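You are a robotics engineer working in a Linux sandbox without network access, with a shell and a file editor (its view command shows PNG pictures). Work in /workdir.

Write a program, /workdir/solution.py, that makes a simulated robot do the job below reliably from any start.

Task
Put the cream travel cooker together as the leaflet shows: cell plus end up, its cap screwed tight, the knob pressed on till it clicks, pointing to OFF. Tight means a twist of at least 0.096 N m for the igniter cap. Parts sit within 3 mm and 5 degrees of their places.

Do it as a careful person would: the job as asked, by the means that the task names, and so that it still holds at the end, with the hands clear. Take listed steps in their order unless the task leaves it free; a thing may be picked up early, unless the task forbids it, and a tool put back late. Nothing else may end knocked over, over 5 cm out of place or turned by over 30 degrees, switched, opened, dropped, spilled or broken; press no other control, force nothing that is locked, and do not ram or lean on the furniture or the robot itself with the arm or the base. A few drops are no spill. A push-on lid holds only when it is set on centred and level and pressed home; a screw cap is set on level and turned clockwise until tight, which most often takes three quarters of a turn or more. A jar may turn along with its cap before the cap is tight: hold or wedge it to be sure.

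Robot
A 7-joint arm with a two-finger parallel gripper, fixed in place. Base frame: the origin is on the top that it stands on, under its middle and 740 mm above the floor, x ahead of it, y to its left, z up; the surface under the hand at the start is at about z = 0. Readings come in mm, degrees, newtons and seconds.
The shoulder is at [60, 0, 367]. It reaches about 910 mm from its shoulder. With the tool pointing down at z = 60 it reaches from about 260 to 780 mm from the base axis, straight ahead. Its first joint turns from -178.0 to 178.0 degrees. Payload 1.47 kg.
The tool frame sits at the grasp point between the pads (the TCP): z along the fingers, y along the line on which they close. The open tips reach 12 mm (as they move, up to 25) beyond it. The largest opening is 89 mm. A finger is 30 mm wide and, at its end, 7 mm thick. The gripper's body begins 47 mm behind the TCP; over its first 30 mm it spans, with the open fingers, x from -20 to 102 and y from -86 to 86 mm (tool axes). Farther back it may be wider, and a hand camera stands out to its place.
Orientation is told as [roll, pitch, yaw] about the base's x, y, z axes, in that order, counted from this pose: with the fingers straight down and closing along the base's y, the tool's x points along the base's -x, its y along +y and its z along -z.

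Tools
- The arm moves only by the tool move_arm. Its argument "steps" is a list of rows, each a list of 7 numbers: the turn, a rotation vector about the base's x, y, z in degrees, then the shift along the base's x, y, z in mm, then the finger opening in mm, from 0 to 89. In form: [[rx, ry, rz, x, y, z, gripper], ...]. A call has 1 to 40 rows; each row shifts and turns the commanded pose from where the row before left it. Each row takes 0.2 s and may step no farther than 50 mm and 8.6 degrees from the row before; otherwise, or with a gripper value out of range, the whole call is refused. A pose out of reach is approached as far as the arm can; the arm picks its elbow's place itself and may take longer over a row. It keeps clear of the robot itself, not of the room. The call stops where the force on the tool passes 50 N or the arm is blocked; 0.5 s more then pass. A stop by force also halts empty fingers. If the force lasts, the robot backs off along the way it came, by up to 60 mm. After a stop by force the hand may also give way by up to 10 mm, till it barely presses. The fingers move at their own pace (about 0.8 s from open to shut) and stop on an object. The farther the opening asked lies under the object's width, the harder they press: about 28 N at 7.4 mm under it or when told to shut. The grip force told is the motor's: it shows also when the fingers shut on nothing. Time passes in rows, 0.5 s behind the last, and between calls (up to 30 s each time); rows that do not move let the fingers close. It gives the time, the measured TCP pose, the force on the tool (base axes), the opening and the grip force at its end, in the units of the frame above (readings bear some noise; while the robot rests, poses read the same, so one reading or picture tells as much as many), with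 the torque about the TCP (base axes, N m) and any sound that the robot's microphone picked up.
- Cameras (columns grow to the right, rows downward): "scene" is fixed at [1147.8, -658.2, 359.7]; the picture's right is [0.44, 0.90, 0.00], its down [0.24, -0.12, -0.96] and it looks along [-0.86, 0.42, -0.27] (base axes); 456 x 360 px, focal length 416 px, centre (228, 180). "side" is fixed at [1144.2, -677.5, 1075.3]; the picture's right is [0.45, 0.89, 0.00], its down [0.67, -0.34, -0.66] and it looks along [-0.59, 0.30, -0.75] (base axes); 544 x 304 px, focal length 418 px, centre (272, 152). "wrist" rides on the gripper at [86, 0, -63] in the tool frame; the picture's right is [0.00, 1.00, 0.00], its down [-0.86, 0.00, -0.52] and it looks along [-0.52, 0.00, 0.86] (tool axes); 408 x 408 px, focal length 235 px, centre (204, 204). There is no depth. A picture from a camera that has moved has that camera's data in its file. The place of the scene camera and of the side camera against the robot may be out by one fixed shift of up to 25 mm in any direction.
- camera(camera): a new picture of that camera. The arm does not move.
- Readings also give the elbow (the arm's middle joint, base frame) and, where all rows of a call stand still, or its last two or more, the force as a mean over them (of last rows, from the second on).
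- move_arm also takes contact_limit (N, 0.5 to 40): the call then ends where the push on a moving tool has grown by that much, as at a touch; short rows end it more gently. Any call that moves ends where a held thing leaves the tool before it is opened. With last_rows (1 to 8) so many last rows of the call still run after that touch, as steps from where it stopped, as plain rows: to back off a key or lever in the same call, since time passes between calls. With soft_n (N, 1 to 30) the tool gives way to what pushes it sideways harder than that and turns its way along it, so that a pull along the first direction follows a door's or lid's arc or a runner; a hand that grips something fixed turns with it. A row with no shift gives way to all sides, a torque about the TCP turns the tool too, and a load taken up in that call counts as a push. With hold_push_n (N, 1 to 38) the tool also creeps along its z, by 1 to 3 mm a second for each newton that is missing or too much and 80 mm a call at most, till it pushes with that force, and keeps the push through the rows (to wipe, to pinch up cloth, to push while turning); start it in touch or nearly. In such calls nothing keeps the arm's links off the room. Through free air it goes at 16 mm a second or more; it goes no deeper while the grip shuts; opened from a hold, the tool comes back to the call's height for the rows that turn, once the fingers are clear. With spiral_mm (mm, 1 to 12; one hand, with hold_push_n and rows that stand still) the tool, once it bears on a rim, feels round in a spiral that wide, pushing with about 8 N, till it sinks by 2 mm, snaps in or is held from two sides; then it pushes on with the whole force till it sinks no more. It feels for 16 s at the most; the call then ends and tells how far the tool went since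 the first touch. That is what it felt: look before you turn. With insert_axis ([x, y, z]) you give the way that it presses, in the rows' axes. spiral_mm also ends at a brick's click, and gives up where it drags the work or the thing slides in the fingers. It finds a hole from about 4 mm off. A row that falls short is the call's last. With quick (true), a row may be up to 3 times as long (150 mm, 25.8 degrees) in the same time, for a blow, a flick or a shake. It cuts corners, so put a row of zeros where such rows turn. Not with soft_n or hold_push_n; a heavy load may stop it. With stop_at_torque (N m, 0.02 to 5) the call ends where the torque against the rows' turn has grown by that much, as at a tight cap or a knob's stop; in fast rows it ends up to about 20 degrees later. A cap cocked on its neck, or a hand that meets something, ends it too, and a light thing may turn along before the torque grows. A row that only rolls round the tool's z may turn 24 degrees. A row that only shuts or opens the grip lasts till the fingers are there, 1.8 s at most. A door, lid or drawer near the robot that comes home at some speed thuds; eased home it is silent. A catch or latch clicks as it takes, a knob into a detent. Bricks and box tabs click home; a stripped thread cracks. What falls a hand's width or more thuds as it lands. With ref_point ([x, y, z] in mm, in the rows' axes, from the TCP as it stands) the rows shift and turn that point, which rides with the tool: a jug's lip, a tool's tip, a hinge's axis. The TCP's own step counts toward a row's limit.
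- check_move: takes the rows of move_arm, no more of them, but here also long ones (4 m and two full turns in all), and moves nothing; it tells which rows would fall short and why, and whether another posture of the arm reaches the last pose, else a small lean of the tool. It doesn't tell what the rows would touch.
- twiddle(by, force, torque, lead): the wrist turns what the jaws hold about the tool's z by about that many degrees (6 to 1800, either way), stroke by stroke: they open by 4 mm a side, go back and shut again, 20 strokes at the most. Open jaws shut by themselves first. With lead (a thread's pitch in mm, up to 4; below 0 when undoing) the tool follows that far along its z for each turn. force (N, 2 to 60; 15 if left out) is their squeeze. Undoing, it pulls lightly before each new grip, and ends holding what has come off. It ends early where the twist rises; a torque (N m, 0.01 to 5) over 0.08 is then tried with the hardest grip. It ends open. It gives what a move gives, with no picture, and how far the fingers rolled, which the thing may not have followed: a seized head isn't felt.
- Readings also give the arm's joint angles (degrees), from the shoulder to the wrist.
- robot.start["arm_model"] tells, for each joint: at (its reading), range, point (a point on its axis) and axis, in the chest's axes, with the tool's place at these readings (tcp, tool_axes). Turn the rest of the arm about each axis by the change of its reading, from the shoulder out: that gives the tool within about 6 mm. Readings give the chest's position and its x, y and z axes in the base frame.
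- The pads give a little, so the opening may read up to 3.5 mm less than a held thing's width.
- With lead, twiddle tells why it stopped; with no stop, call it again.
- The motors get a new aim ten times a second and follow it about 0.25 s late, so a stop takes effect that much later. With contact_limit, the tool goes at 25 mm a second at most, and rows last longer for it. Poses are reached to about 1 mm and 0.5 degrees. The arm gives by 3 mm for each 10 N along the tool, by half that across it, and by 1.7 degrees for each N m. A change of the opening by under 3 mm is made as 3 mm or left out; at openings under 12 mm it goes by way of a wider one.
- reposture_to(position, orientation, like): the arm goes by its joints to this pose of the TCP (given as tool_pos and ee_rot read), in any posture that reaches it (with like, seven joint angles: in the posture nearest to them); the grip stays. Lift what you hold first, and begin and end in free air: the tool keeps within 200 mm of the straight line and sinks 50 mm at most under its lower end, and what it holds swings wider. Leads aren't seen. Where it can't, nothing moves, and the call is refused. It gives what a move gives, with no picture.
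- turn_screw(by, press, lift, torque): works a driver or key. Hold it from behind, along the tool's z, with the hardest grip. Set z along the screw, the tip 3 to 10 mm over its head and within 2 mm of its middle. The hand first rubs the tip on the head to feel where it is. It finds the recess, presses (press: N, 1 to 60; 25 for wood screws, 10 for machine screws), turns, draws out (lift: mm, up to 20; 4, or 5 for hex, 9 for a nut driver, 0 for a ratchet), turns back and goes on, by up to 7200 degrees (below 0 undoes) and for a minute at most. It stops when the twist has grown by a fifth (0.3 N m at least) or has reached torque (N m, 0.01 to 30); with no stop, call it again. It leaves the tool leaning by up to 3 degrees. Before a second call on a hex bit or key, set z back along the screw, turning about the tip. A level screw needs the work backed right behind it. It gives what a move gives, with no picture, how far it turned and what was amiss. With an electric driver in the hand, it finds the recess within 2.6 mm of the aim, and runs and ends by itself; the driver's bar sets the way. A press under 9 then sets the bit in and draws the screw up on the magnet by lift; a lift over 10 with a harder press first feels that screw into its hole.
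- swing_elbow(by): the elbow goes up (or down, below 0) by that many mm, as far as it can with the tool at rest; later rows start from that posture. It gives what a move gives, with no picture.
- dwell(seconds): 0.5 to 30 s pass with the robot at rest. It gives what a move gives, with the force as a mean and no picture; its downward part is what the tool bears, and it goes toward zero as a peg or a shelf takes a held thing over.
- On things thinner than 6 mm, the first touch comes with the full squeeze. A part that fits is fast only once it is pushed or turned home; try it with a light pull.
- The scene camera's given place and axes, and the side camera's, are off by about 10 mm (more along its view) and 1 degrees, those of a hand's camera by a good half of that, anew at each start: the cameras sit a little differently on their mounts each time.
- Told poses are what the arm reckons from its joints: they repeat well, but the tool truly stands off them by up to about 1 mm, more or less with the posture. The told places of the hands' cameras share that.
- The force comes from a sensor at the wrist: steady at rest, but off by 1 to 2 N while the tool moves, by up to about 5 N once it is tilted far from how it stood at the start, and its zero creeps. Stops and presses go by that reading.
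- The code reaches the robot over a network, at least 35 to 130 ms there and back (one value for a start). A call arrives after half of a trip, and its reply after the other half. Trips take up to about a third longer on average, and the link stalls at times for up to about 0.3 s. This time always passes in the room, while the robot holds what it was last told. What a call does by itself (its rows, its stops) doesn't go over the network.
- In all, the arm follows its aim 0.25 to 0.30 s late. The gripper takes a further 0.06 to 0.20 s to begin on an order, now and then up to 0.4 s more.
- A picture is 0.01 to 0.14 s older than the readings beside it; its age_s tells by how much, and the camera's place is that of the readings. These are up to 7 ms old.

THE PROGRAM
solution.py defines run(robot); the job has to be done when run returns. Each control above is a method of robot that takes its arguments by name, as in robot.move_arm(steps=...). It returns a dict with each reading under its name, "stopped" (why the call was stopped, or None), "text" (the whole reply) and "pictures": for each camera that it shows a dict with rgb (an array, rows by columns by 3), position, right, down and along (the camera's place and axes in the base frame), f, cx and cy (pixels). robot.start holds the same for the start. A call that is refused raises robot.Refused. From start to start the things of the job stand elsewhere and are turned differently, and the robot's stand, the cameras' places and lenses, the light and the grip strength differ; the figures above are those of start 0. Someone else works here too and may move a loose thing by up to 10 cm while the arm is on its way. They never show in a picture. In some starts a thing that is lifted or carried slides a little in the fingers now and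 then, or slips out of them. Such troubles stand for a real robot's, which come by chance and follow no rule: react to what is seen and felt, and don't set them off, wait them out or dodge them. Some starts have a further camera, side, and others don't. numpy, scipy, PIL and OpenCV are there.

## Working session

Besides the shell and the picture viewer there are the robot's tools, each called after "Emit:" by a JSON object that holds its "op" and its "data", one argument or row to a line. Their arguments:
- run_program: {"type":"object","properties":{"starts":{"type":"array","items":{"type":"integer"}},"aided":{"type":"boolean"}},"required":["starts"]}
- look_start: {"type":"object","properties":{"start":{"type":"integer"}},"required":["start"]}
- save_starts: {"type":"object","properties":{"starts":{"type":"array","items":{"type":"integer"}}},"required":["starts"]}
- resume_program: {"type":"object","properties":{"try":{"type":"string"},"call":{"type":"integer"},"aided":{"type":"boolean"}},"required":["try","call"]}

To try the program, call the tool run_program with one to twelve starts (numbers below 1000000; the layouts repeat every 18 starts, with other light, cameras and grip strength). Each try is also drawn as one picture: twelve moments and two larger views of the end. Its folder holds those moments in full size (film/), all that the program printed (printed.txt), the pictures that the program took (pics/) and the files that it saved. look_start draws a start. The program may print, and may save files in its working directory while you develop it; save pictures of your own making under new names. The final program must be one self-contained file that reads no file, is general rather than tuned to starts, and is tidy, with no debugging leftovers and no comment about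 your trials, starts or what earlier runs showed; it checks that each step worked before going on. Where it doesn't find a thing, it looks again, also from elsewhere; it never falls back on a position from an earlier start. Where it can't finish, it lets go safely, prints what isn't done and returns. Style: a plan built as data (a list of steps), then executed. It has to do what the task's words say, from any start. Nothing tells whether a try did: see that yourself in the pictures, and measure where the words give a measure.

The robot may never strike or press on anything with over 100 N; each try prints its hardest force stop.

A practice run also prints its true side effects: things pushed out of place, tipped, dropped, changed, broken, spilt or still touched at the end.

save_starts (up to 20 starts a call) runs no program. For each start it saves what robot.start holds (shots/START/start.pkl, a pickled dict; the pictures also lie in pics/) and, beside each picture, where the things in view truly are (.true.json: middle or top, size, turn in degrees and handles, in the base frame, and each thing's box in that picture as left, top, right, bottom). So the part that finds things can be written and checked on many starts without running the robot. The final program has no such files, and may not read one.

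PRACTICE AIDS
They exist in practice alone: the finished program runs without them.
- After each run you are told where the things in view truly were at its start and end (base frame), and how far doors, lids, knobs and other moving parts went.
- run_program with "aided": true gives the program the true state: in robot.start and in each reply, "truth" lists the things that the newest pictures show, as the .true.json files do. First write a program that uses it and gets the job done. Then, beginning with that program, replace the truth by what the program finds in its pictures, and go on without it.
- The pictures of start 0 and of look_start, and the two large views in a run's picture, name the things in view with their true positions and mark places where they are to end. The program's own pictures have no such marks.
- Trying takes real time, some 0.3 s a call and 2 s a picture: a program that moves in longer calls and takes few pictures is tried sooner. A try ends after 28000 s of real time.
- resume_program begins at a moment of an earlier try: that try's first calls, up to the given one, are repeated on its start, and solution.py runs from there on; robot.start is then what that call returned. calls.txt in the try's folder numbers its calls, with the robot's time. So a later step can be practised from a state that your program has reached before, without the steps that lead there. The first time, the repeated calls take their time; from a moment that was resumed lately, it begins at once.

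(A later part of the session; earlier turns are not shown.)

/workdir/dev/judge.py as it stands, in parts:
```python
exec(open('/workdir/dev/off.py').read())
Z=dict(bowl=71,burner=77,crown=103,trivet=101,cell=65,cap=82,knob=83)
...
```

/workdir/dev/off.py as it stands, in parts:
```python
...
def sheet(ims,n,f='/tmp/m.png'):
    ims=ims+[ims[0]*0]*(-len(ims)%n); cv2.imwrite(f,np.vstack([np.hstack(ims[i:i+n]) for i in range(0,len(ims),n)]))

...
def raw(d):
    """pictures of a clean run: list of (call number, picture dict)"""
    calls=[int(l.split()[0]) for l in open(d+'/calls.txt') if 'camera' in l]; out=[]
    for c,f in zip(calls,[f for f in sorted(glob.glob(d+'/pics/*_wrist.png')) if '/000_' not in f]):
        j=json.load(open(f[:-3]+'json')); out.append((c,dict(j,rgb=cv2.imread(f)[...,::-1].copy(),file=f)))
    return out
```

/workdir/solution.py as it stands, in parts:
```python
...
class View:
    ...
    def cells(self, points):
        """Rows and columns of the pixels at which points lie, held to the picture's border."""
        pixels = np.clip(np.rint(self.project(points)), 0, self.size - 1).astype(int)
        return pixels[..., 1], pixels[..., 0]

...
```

Emit:
{"op": "run_program", "data": {
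  "starts": [83,84,85,86,87,88,89,90,91,92,93,94]
}}

```text
start 83: the program ran to its end; ended at 524 s after 275 calls; force stops 0; side effects: none; picture: runs/032_start83/film.png
truly, at the start (base frame, mm): cream travel cooker middle [310.0, -395.0, 42.0], turned 91.0 degrees; steel spill bowl middle [229.0, -137.0, 21.0], turned 84.0 degrees; grey burner middle [218.0, -20.0, 27.0], turned 84.0 degrees; brass flame crown middle [302.0, -32.0, 14.0], turned 84.0 degrees; black trivet middle [297.0, -688.0, 35.0], turned 113.0 degrees; igniter cell middle [347.0, -187.0, 33.0], turned 84.0 degrees; igniter cap middle [354.0, -121.0, 16.0], turned 84.0 degrees; red gas knob middle [378.0, -26.0, 15.0], turned 112.0 degrees; cooker leaflet middle [14.0, -452.0, 133.0], turned 86.0 degrees
truly, at the end (base frame, mm): cream travel cooker middle [310.0, -395.0, 42.0], turned 91.0 degrees; steel spill bowl middle [321.0, -428.0, 71.0], turned 146.0 degrees; grey burner middle [321.0, -429.0, 77.0], turned 41.0 degrees; brass flame crown middle [322.0, -429.0, 103.0], turned 115.0 degrees; black trivet middle [322.0, -428.0, 101.0], turned 93.0 degrees; igniter cell middle [263.0, -300.0, 65.0], turned 71.0 degrees; igniter cap middle [264.0, -300.0, 82.0], turned 56.0 degrees; red gas knob middle [377.0, -298.0, 83.0], turned 92.0 degrees; cell holder middle [347.0, -187.0, 15.0], turned 84.0 degrees; cooker leaflet middle [14.0, -452.0, 133.0], turned 86.0 degrees; first draining tray middle [297.0, -689.0, 6.0], turned 101.0 degrees; second draining tray middle [280.0, -102.0, 6.0], turned 84.0 degrees
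The cooker is put together.

start 84: the program ran to its end; ended at 598 s after 302 calls; force stops 0; side effects: none; picture: runs/032_start84/film.png
truly, at the start (base frame, mm): cream travel cooker middle [327.0, -378.0, 42.0], turned 93.0 degrees; steel spill bowl middle [277.0, -135.0, 21.0], turned 88.0 degrees; grey burner middle [258.0, -19.0, 27.0], turned 88.0 degrees; brass flame crown middle [343.0, -25.0, 14.0], turned 88.0 degrees; black trivet middle [375.0, -697.0, 35.0], turned 107.0 degrees; igniter cell middle [398.0, -176.0, 33.0], turned 88.0 degrees; igniter cap middle [400.0, -110.0, 16.0], turned 88.0 degrees; red gas knob middle [411.0, -34.0, 15.0], turned 138.0 degrees; cooker leaflet middle [9.0, -379.0, 133.0], turned 72.0 degrees
truly, at the end (base frame, mm): cream travel cooker middle [327.0, -378.0, 42.0], turned 93.0 degrees; steel spill bowl middle [340.0, -410.0, 71.0], turned 57.0 degrees; grey burner middle [340.0, -411.0, 77.0], turned 46.0 degrees; brass flame crown middle [339.0, -411.0, 103.0], turned -44.0 degrees; black trivet middle [339.0, -411.0, 101.0], turned -177.0 degrees; igniter cell middle [279.0, -284.0, 65.0], turned 55.0 degrees; igniter cap middle [278.0, -284.0, 82.0], turned 61.0 degrees; red gas knob middle [391.0, -278.0, 83.0], turned 93.0 degrees; cell holder middle [398.0, -176.0, 15.0], turned 88.0 degrees; cooker leaflet middle [9.0, -379.0, 133.0], turned 72.0 degrees; first draining tray middle [375.0, -697.0, 6.0], turned 95.0 degrees; second draining tray middle [326.0, -96.0, 6.0], turned 88.0 degrees
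set the spill bowl into the well: the fingers met something on their way around the bowl
The cooker is put together.

start 85: the program ran to its end; ended at 710 s after 334 calls; force stops 0; side effects: none; picture: runs/032_start85/film.png
truly, at the start (base frame, mm): cream travel cooker middle [331.0, -407.0, 42.0], turned 177.0 degrees; steel spill bowl middle [260.0, -140.0, 21.0], turned 91.0 degrees; grey burner middle [237.0, -25.0, 27.0], turned 91.0 degrees; brass flame crown middle [322.0, -28.0, 14.0], turned 91.0 degrees; black trivet middle [291.0, -694.0, 35.0], turned 114.0 degrees; igniter cell middle [383.0, -177.0, 33.0], turned 91.0 degrees; igniter cap middle [382.0, -111.0, 16.0], turned 91.0 degrees; red gas knob middle [390.0, -34.0, 15.0], turned 141.0 degrees; cell holder middle [383.0, -177.0, 15.0], turned 91.0 degrees; second draining tray middle [307.0, -100.0, 6.0], turned 91.0 degrees
truly, at the end (base frame, mm): cream travel cooker middle [331.0, -407.0, 42.0], turned 177.0 degrees; steel spill bowl middle [365.0, -397.0, 71.0], turned 120.0 degrees; grey burner middle [364.0, -398.0, 77.0], turned 47.0 degrees; brass flame crown middle [365.0, -398.0, 103.0], turned -37.0 degrees; black trivet middle [365.0, -398.0, 101.0], turned 87.0 degrees; igniter cell middle [232.0, -446.0, 65.0], turned 79.0 degrees; igniter cap middle [232.0, -446.0, 82.0], turned 46.0 degrees; red gas knob middle [238.0, -333.0, 83.0], turned 177.0 degrees; cell holder middle [383.0, -177.0, 15.0], turned 91.0 degrees; first draining tray middle [291.0, -694.0, 6.0], turned 102.0 degrees; cooker leaflet middle [-15.0, -446.0, 133.0], turned 93.0 degrees; second draining tray middle [307.0, -100.0, 6.0], turned 91.0 degrees
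set the flame crown on top: the fingers met something on their way around the crown
set the trivet on the deck: the trivet did not come up with the hand
The cooker is put together.

start 86: the program ran to its end; ended at 553 s after 284 calls; force stops 0; side effects: none; picture: runs/032_start86/film.png
truly, at the start (base frame, mm): cream travel cooker middle [318.0, -372.0, 42.0], turned 7.0 degrees; steel spill bowl middle [565.0, -263.0, 21.0], turned 4.0 degrees; grey burner middle [678.0, -233.0, 27.0], turned 4.0 degrees; brass flame crown middle [680.0, -318.0, 14.0], turned 4.0 degrees; black trivet middle [3.0, -332.0, 35.0], turned 3.0 degrees; igniter cell middle [534.0, -388.0, 33.0], turned 4.0 degrees; igniter cap middle [600.0, -384.0, 16.0], turned 4.0 degrees; red gas knob middle [678.0, -387.0, 15.0], turned 54.0 degrees; first draining tray middle [3.0, -332.0, 6.0], turned -9.0 degrees
truly, at the end (base frame, mm): cream travel cooker middle [318.0, -372.0, 42.0], turned 7.0 degrees; steel spill bowl middle [286.0, -387.0, 71.0], turned -34.0 degrees; grey burner middle [287.0, -387.0, 77.0], turned -35.0 degrees; brass flame crown middle [287.0, -387.0, 103.0], turned -20.0 degrees; black trivet middle [287.0, -388.0, 101.0], turned 96.0 degrees; igniter cell middle [408.0, -318.0, 65.0], turned -9.0 degrees; igniter cap middle [408.0, -317.0, 82.0], turned 32.0 degrees; red gas knob middle [421.0, -429.0, 83.0], turned 7.0 degrees; cell holder middle [534.0, -388.0, 15.0], turned 4.0 degrees; second draining tray middle [608.0, -308.0, 6.0], turned 4.0 degrees; cooker leaflet middle [434.0, -47.0, 133.0], turned -1.0 degrees; first draining tray middle [3.0, -332.0, 6.0], turned -9.0 degrees
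The cooker is put together.

start 87: the program ran to its end; ended at 543 s after 286 calls; force stops 0; side effects: none; picture: runs/032_start87/film.png
truly, at the start (base frame, mm): cream travel cooker middle [389.0, -287.0, 42.0], turned -83.0 degrees; steel spill bowl middle [267.0, -33.0, 21.0], turned 91.0 degrees; grey burner middle [231.0, 97.0, 27.0], turned -1.0 degrees; brass flame crown middle [328.0, 80.0, 14.0], turned 91.0 degrees; black trivet middle [302.0, -599.0, 35.0], turned 102.0 degrees; igniter cell middle [391.0, -68.0, 33.0], turned 91.0 degrees; igniter cap middle [379.0, 7.0, 16.0], turned -115.0 degrees; red gas knob middle [396.0, 75.0, 15.0], turned 141.0 degrees; cell holder middle [391.0, -68.0, 15.0], turned 91.0 degrees; second draining tray middle [315.0, 8.0, 6.0], turned 91.0 degrees; cooker leaflet middle [3.0, -363.0, 133.0], turned 88.0 degrees
truly, at the end (base frame, mm): cream travel cooker middle [389.0, -287.0, 42.0], turned -83.0 degrees; steel spill bowl middle [375.0, -255.0, 71.0], turned 143.0 degrees; grey burner middle [375.0, -256.0, 77.0], turned -69.0 degrees; brass flame crown middle [375.0, -256.0, 103.0], turned 112.0 degrees; black trivet middle [376.0, -256.0, 101.0], turned 98.0 degrees; igniter cell middle [444.0, -377.0, 65.0], turned 60.0 degrees; igniter cap middle [444.0, -377.0, 82.0], turned -146.0 degrees; red gas knob middle [332.0, -391.0, 83.0], turned -83.0 degrees; cell holder middle [391.0, -68.0, 15.0], turned 91.0 degrees; first draining tray middle [301.0, -600.0, 6.0], turned 90.0 degrees; second draining tray middle [315.0, 8.0, 6.0], turned 91.0 degrees; cooker leaflet middle [3.0, -363.0, 133.0], turned 88.0 degrees
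The cooker is put together.

start 88: the program ran to its end; ended at 601 s after 303 calls; force stops 0; side effects: none; picture: runs/032_start88/film.png
truly, at the start (base frame, mm): cream travel cooker middle [606.0, -89.0, 42.0], turned 137.0 degrees; steel spill bowl middle [354.0, 13.0, 21.0], turned 136.0 degrees; grey burner middle [256.0, 76.0, 27.0], turned 136.0 degrees; brass flame crown middle [317.0, 136.0, 14.0], turned 136.0 degrees; black trivet middle [820.0, -291.0, 35.0], turned 153.0 degrees; igniter cell middle [467.0, 75.0, 33.0], turned 136.0 degrees; igniter cap middle [399.0, 108.0, 16.0], turned 103.0 degrees; red gas knob middle [369.0, 180.0, 15.0], turned -174.0 degrees; cell holder middle [467.0, 75.0, 15.0], turned 136.0 degrees; second draining tray middle [359.0, 75.0, 6.0], turned 136.0 degrees
truly, at the end (base frame, mm): cream travel cooker middle [606.0, -88.0, 42.0], turned 137.0 degrees; steel spill bowl middle [638.0, -102.0, 71.0], turned 120.0 degrees; grey burner middle [638.0, -103.0, 77.0], turned 103.0 degrees; brass flame crown middle [639.0, -103.0, 103.0], turned 138.0 degrees; black trivet middle [638.0, -102.0, 101.0], turned 137.0 degrees; igniter cell middle [506.0, -55.0, 65.0], turned 137.0 degrees; igniter cap middle [506.0, -56.0, 82.0], turned 74.0 degrees; red gas knob middle [582.0, 27.0, 83.0], turned 138.0 degrees; cell holder middle [467.0, 76.0, 15.0], turned 136.0 degrees; first draining tray middle [820.0, -291.0, 6.0], turned 141.0 degrees; cooker leaflet middle [467.0, -411.0, 133.0], turned 121.0 degrees; second draining tray middle [359.0, 75.0, 6.0], turned 136.0 degrees
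set the burner on the jet: stopped in row 4: the held thing left the tool; the commanded pose is now the measured one
The cooker is put together.

start 89: the program ran to its end; ended at 577 s after 289 calls; force stops 0; side effects: none; picture: runs/032_start89/film.png
truly, at the start (base frame, mm): cream travel cooker middle [336.0, -280.0, 42.0], turned 87.0 degrees; steel spill bowl middle [272.0, -32.0, 21.0], turned 85.0 degrees; grey burner middle [260.0, 84.0, 27.0], turned 85.0 degrees; brass flame crown middle [344.0, 75.0, 14.0], turned 85.0 degrees; black trivet middle [365.0, -585.0, 35.0], turned 121.0 degrees; igniter cell middle [392.0, -80.0, 33.0], turned 85.0 degrees; igniter cap middle [397.0, -14.0, 16.0], turned 85.0 degrees; red gas knob middle [411.0, 62.0, 15.0], turned 135.0 degrees; cell holder middle [392.0, -80.0, 15.0], turned 85.0 degrees; second draining tray middle [323.0, 4.0, 6.0], turned 85.0 degrees
truly, at the end (base frame, mm): cream travel cooker middle [336.0, -280.0, 42.0], turned 87.0 degrees; steel spill bowl middle [346.0, -313.0, 71.0], turned 146.0 degrees; grey burner middle [346.0, -314.0, 77.0], turned 23.0 degrees; brass flame crown middle [346.0, -314.0, 103.0], turned -37.0 degrees; black trivet middle [346.0, -314.0, 101.0], turned 177.0 degrees; igniter cap middle [296.0, -182.0, 82.0], turned 53.0 degrees; red gas knob middle [409.0, -187.0, 83.0], turned 88.0 degrees; cell holder middle [392.0, -80.0, 15.0], turned 85.0 degrees; first draining tray middle [366.0, -585.0, 6.0], turned 109.0 degrees; cooker leaflet middle [29.0, -387.0, 133.0], turned 106.0 degrees; second draining tray middle [323.0, 4.0, 6.0], turned 85.0 degrees
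The cooker is put together.

start 90: the program ran to its end; ended at 579 s after 293 calls; force stops 0; side effects: none; picture: runs/032_start90/film.png
truly, at the start (base frame, mm): cream travel cooker middle [316.0, -312.0, 42.0], turned -7.0 degrees; steel spill bowl middle [561.0, -279.0, 21.0], turned 1.0 degrees; grey burner middle [697.0, -256.0, 27.0], turned -130.0 degrees; brass flame crown middle [674.0, -341.0, 14.0], turned 1.0 degrees; black trivet middle [8.0, -337.0, 35.0], turned 27.0 degrees; igniter cell middle [524.0, -402.0, 33.0], turned 1.0 degrees; igniter cap middle [606.0, -416.0, 16.0], turned 91.0 degrees; red gas knob middle [667.0, -409.0, 15.0], turned 51.0 degrees; cooker leaflet middle [493.0, 10.0, 133.0], turned 14.0 degrees; second draining tray middle [602.0, -326.0, 6.0], turned 1.0 degrees; cell holder middle [524.0, -402.0, 15.0], turned 1.0 degrees
truly, at the end (base frame, mm): cream travel cooker middle [316.0, -312.0, 42.0], turned -7.0 degrees; steel spill bowl middle [281.0, -319.0, 71.0], turned -39.0 degrees; grey burner middle [282.0, -319.0, 77.0], turned -166.0 degrees; brass flame crown middle [282.0, -319.0, 103.0], turned -22.0 degrees; black trivet middle [282.0, -319.0, 101.0], turned 82.0 degrees; igniter cell middle [417.0, -281.0, 65.0], turned 14.0 degrees; igniter cap middle [417.0, -281.0, 82.0], turned 145.0 degrees; red gas knob middle [403.0, -393.0, 83.0], turned -8.0 degrees; cell holder middle [524.0, -402.0, 15.0], turned 0.0 degrees; second draining tray middle [602.0, -326.0, 6.0], turned 1.0 degrees; first draining tray middle [8.0, -337.0, 6.0], turned 15.0 degrees; cooker leaflet middle [493.0, 10.0, 133.0], turned 14.0 degrees
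set the spill bowl into the well: the bowl has moved
The cooker is put together.

start 91: the program ran to its end; ended at 582 s after 294 calls; force stops 0; side effects: none; picture: runs/032_start91/film.png
truly, at the start (base frame, mm): cream travel cooker middle [581.0, -112.0, 42.0], turned 35.0 degrees; steel spill bowl middle [366.0, 17.0, 21.0], turned 145.0 degrees; grey burner middle [259.0, 66.0, 27.0], turned 145.0 degrees; brass flame crown middle [311.0, 133.0, 14.0], turned 145.0 degrees; black trivet middle [801.0, -305.0, 35.0], turned 157.0 degrees; igniter cell middle [468.0, 96.0, 33.0], turned 145.0 degrees; igniter cap middle [414.0, 134.0, 16.0], turned 145.0 degrees; red gas knob middle [379.0, 181.0, 15.0], turned -40.0 degrees; cooker leaflet middle [350.0, -339.0, 133.0], turned 127.0 degrees
truly, at the end (base frame, mm): cream travel cooker middle [581.0, -112.0, 42.0], turned 35.0 degrees; steel spill bowl middle [560.0, -139.0, 71.0], turned 123.0 degrees; grey burner middle [561.0, -140.0, 77.0], turned 105.0 degrees; brass flame crown middle [561.0, -140.0, 103.0], turned 132.0 degrees; black trivet middle [560.0, -140.0, 101.0], turned 125.0 degrees; igniter cell middle [634.0, -20.0, 65.0], turned 136.0 degrees; igniter cap middle [634.0, -20.0, 82.0], turned 107.0 degrees; red gas knob middle [699.0, -112.0, 83.0], turned 35.0 degrees; first draining tray middle [801.0, -304.0, 6.0], turned 145.0 degrees; cell holder middle [468.0, 96.0, 15.0], turned 145.0 degrees; cooker leaflet middle [350.0, -339.0, 133.0], turned 127.0 degrees; second draining tray middle [361.0, 80.0, 6.0], turned 145.0 degrees
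set the flame crown on top: the crown did not come up with the hand
The cooker is put together.

start 92: the program ran to its end; ended at 554 s after 290 calls; force stops 0; side effects: none; picture: runs/032_start92/film.png
truly, at the start (base frame, mm): cream travel cooker middle [380.0, -388.0, 42.0], turned -170.0 degrees; steel spill bowl middle [274.0, -142.0, 21.0], turned 93.0 degrees; grey burner middle [246.0, -28.0, 27.0], turned 93.0 degrees; brass flame crown middle [331.0, -26.0, 14.0], turned 93.0 degrees; black trivet middle [354.0, -701.0, 35.0], turned 106.0 degrees; igniter cell middle [399.0, -173.0, 33.0], turned 93.0 degrees; igniter cap middle [395.0, -107.0, 16.0], turned 93.0 degrees; red gas knob middle [399.0, -30.0, 15.0], turned 143.0 degrees; cell holder middle [399.0, -173.0, 15.0], turned 93.0 degrees; second draining tray middle [320.0, -99.0, 6.0], turned 93.0 degrees
truly, at the end (base frame, mm): cream travel cooker middle [380.0, -388.0, 42.0], turned -170.0 degrees; steel spill bowl middle [411.0, -371.0, 71.0], turned 119.0 degrees; grey burner middle [411.0, -372.0, 77.0], turned 59.0 degrees; brass flame crown middle [411.0, -372.0, 103.0], turned 103.0 degrees; black trivet middle [410.0, -372.0, 101.0], turned -170.0 degrees; igniter cap middle [293.0, -448.0, 82.0], turned 52.0 degrees; red gas knob middle [273.0, -337.0, 83.0], turned -171.0 degrees; cell holder middle [399.0, -173.0, 15.0], turned 93.0 degrees; first draining tray middle [354.0, -701.0, 6.0], turned 94.0 degrees; cooker leaflet middle [46.0, -485.0, 133.0], turned 90.0 degrees; second draining tray middle [320.0, -99.0, 6.0], turned 93.0 degrees
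The cooker is put together.

start 93: the program ran to its end; ended at 547 s after 282 calls; force stops 0; side effects: none; picture: runs/032_start93/film.png
truly, at the start (base frame, mm): cream travel cooker middle [618.0, -66.0, 42.0], turned 46.0 degrees; steel spill bowl middle [351.0, 24.0, 21.0], turned 142.0 degrees; grey burner middle [247.0, 78.0, 27.0], turned 142.0 degrees; brass flame crown middle [301.0, 143.0, 14.0], turned 142.0 degrees; black trivet middle [795.0, -306.0, 35.0], turned 136.0 degrees; igniter cell middle [457.0, 98.0, 33.0], turned 142.0 degrees; igniter cap middle [405.0, 138.0, 16.0], turned 142.0 degrees; red gas knob middle [349.0, 192.0, 15.0], turned -168.0 degrees; cell holder middle [457.0, 98.0, 15.0], turned 142.0 degrees; second draining tray middle [349.0, 87.0, 6.0], turned 142.0 degrees
truly, at the end (base frame, mm): cream travel cooker middle [617.0, -66.0, 42.0], turned 46.0 degrees; steel spill bowl middle [602.0, -96.0, 71.0], turned 129.0 degrees; grey burner middle [603.0, -97.0, 77.0], turned 114.0 degrees; brass flame crown middle [603.0, -97.0, 103.0], turned 139.0 degrees; black trivet middle [603.0, -98.0, 101.0], turned 136.0 degrees; igniter cell middle [652.0, 35.0, 65.0], turned 121.0 degrees; igniter cap middle [652.0, 34.0, 82.0], turned 113.0 degrees; red gas knob middle [734.0, -44.0, 83.0], turned 46.0 degrees; first draining tray middle [795.0, -306.0, 6.0], turned 124.0 degrees; cell holder middle [457.0, 98.0, 15.0], turned 142.0 degrees
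The cooker is put together.

start 94: the program ran to its end; ended at 524 s after 275 calls; force stops 0; side effects: none; picture: runs/032_start94/film.png
truly, at the start (base frame, mm): cream travel cooker middle [568.0, -104.0, 42.0], turned 141.0 degrees; steel spill bowl middle [355.0, 24.0, 21.0], turned 138.0 degrees; grey burner middle [243.0, 103.0, 27.0], turned 158.0 degrees; brass flame crown middle [314.0, 146.0, 14.0], turned 138.0 degrees; black trivet middle [806.0, -319.0, 35.0], turned 130.0 degrees; igniter cell middle [465.0, 89.0, 33.0], turned 138.0 degrees; igniter cap middle [446.0, 149.0, 16.0], turned -85.0 degrees; red gas knob middle [386.0, 121.0, 15.0], turned 51.0 degrees; cell holder middle [465.0, 89.0, 15.0], turned 138.0 degrees; second draining tray middle [357.0, 86.0, 6.0], turned 138.0 degrees
truly, at the end (base frame, mm): cream travel cooker middle [568.0, -104.0, 42.0], turned 141.0 degrees; steel spill bowl middle [601.0, -116.0, 71.0], turned 115.0 degrees; grey burner middle [601.0, -117.0, 77.0], turned 120.0 degrees; brass flame crown middle [601.0, -117.0, 103.0], turned 159.0 degrees; black trivet middle [601.0, -117.0, 101.0], turned 140.0 degrees; igniter cell middle [467.0, -77.0, 65.0], turned 110.0 degrees; igniter cap middle [466.0, -77.0, 82.0], turned -123.0 degrees; red gas knob middle [538.0, 10.0, 83.0], turned 140.0 degrees; cell holder middle [466.0, 86.0, 15.0], turned 138.0 degrees; cooker leaflet middle [364.0, -341.0, 133.0], turned 131.0 degrees; first draining tray middle [806.0, -320.0, 6.0], turned 118.0 degrees; second draining tray middle [357.0, 86.0, 6.0], turned 138.0 degrees
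The cooker is put together.
```

```bash
cd /workdir; ls runs/032_start89; grep -n "twiddle" runs/032_start89/calls.txt | cut -c1-400; tail -3 runs/032_start89/calls.txt | cut -c1-300; python3 - <<'E'
exec(open('dev/off.py').read())
ends=[];cells=[]
for n in range(83,95):
    d='runs/032_start%d'%n; P=raw(d); tw=[int(l.split()[0]) for l in open(d+'/calls.txt') if 'twiddle' in l]
    im=cv2.resize(P[-1][1]['rgb'][10:330,44:364,::-1],(400,400),interpolation=cv2.INTER_CUBIC); cv2.putText(im,str(n),(5,28),0,1,(0,0,255),2); ends.append(im)
    before=[p for c,p in P if c<tw[0]]
    im=cv2.resize(before[-11]['rgb'][60:300,84:324,::-1],(300,300),interpolation=cv2.INTER_CUBIC); cv2.putText(im,str(n),(5,28),0,1,(0,0,255),2); cells.append(im)
    print(n,'twiddles',len(tw))
sheet(ends,4,'/tmp/m1.png'); sheet(cells,6,'/tmp/m2.png')
E
```

```text
calls.txt
film
film.png
pics
printed.txt
solution.py
234:234 496.6 s twiddle
287 575.8 s move_arm
288 577.1 s move_arm
289 577.2 s camera
83 twiddles 1
84 twiddles 1
85 twiddles 1
86 twiddles 1
87 twiddles 1
88 twiddles 1
89 twiddles 1
90 twiddles 1
91 twiddles 1
92 twiddles 1
93 twiddles 1
94 twiddles 1
```

View /tmp/m1.png

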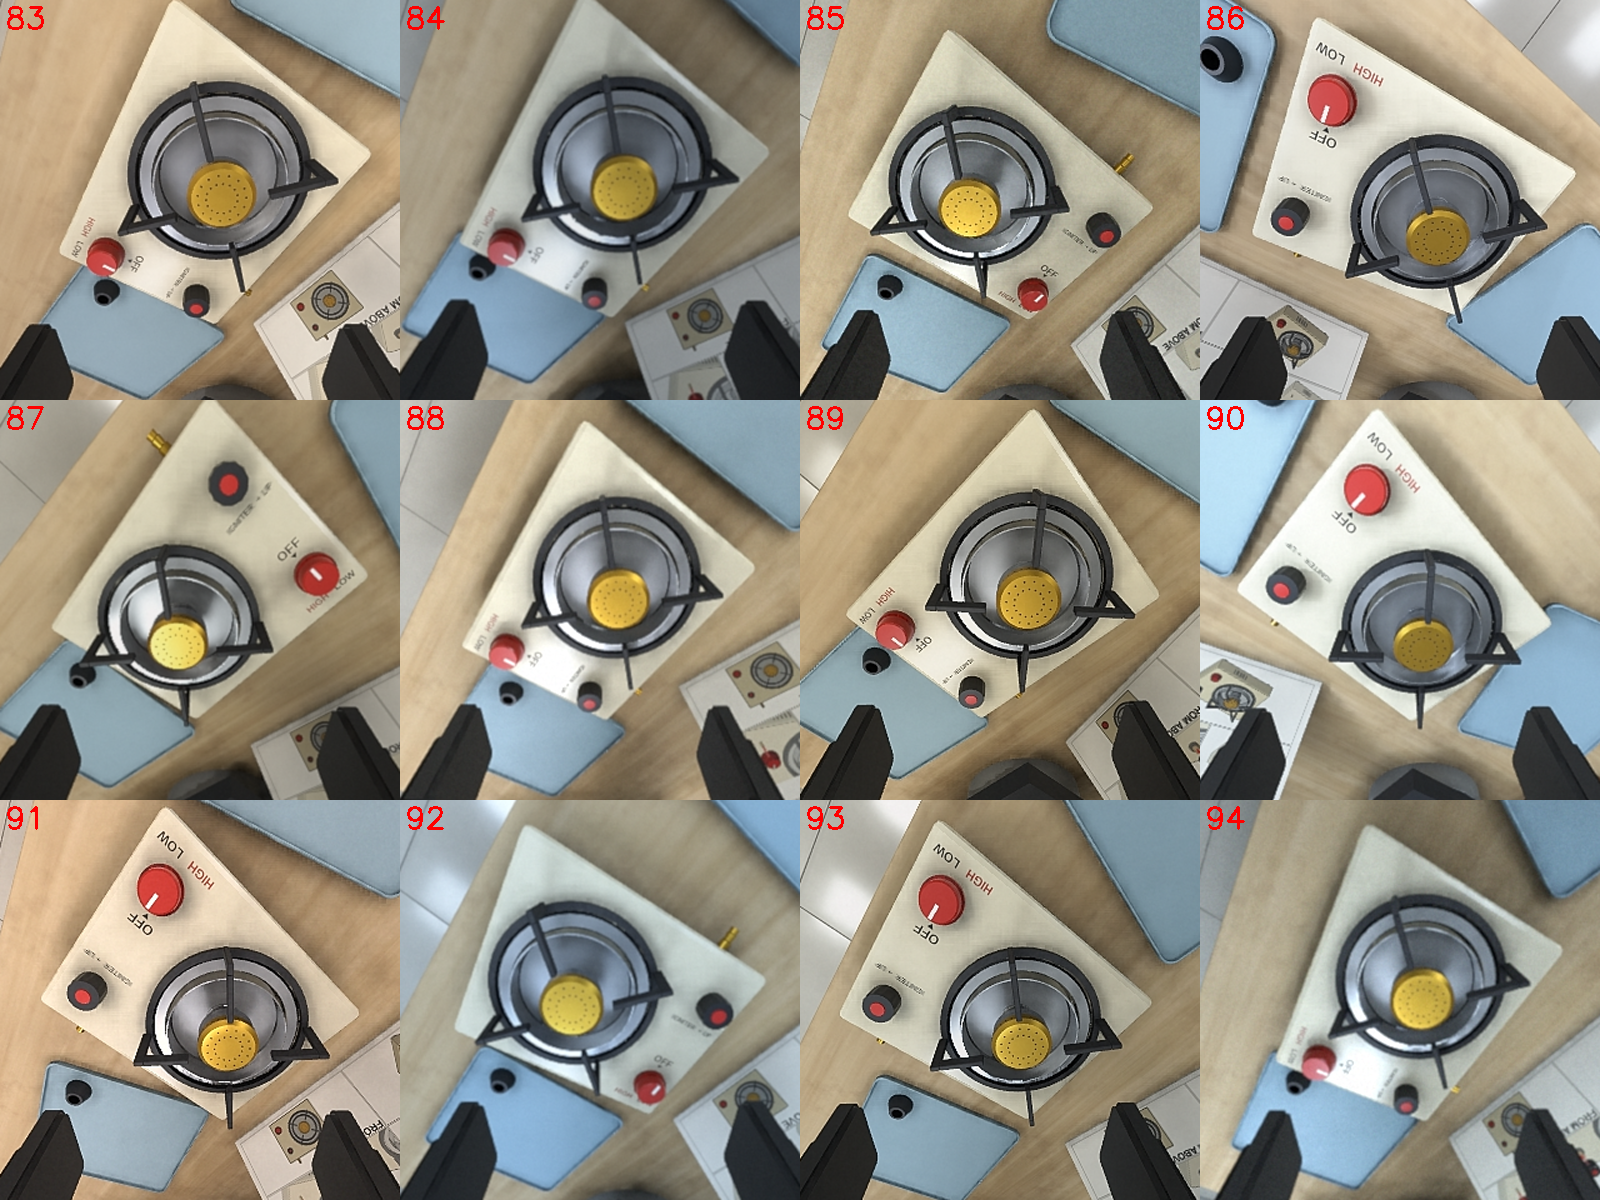

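View /tmp/m2.png

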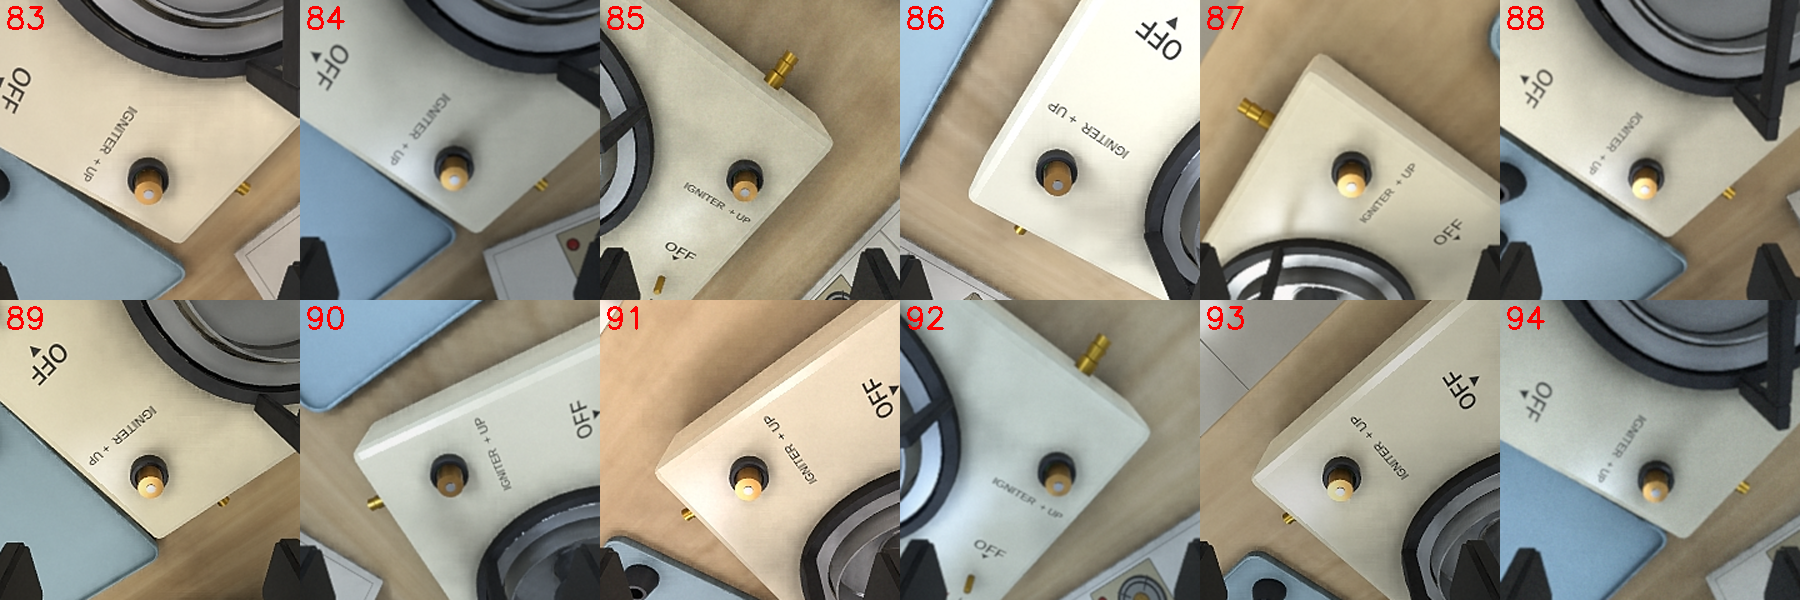

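```bash
cd /workdir && python3 - <<'E'
exec(open('dev/off.py').read())
ims=[]
for n,rng in ((84,range(12,24)),(85,range(32,44))):
    P=raw('runs/032_start%d'%n)
    for i in rng:
        im=cv2.resize(P[i][1]['rgb'][...,::-1],(300,300),interpolation=cv2.INTER_AREA); cv2.putText(im,'%d:%d'%(n,P[i][0]),(5,22),0,0.7,(0,0,255),2); ims.append(im)
sheet(ims,6,'/tmp/m1.png')
E
```

```text
(no output)
```

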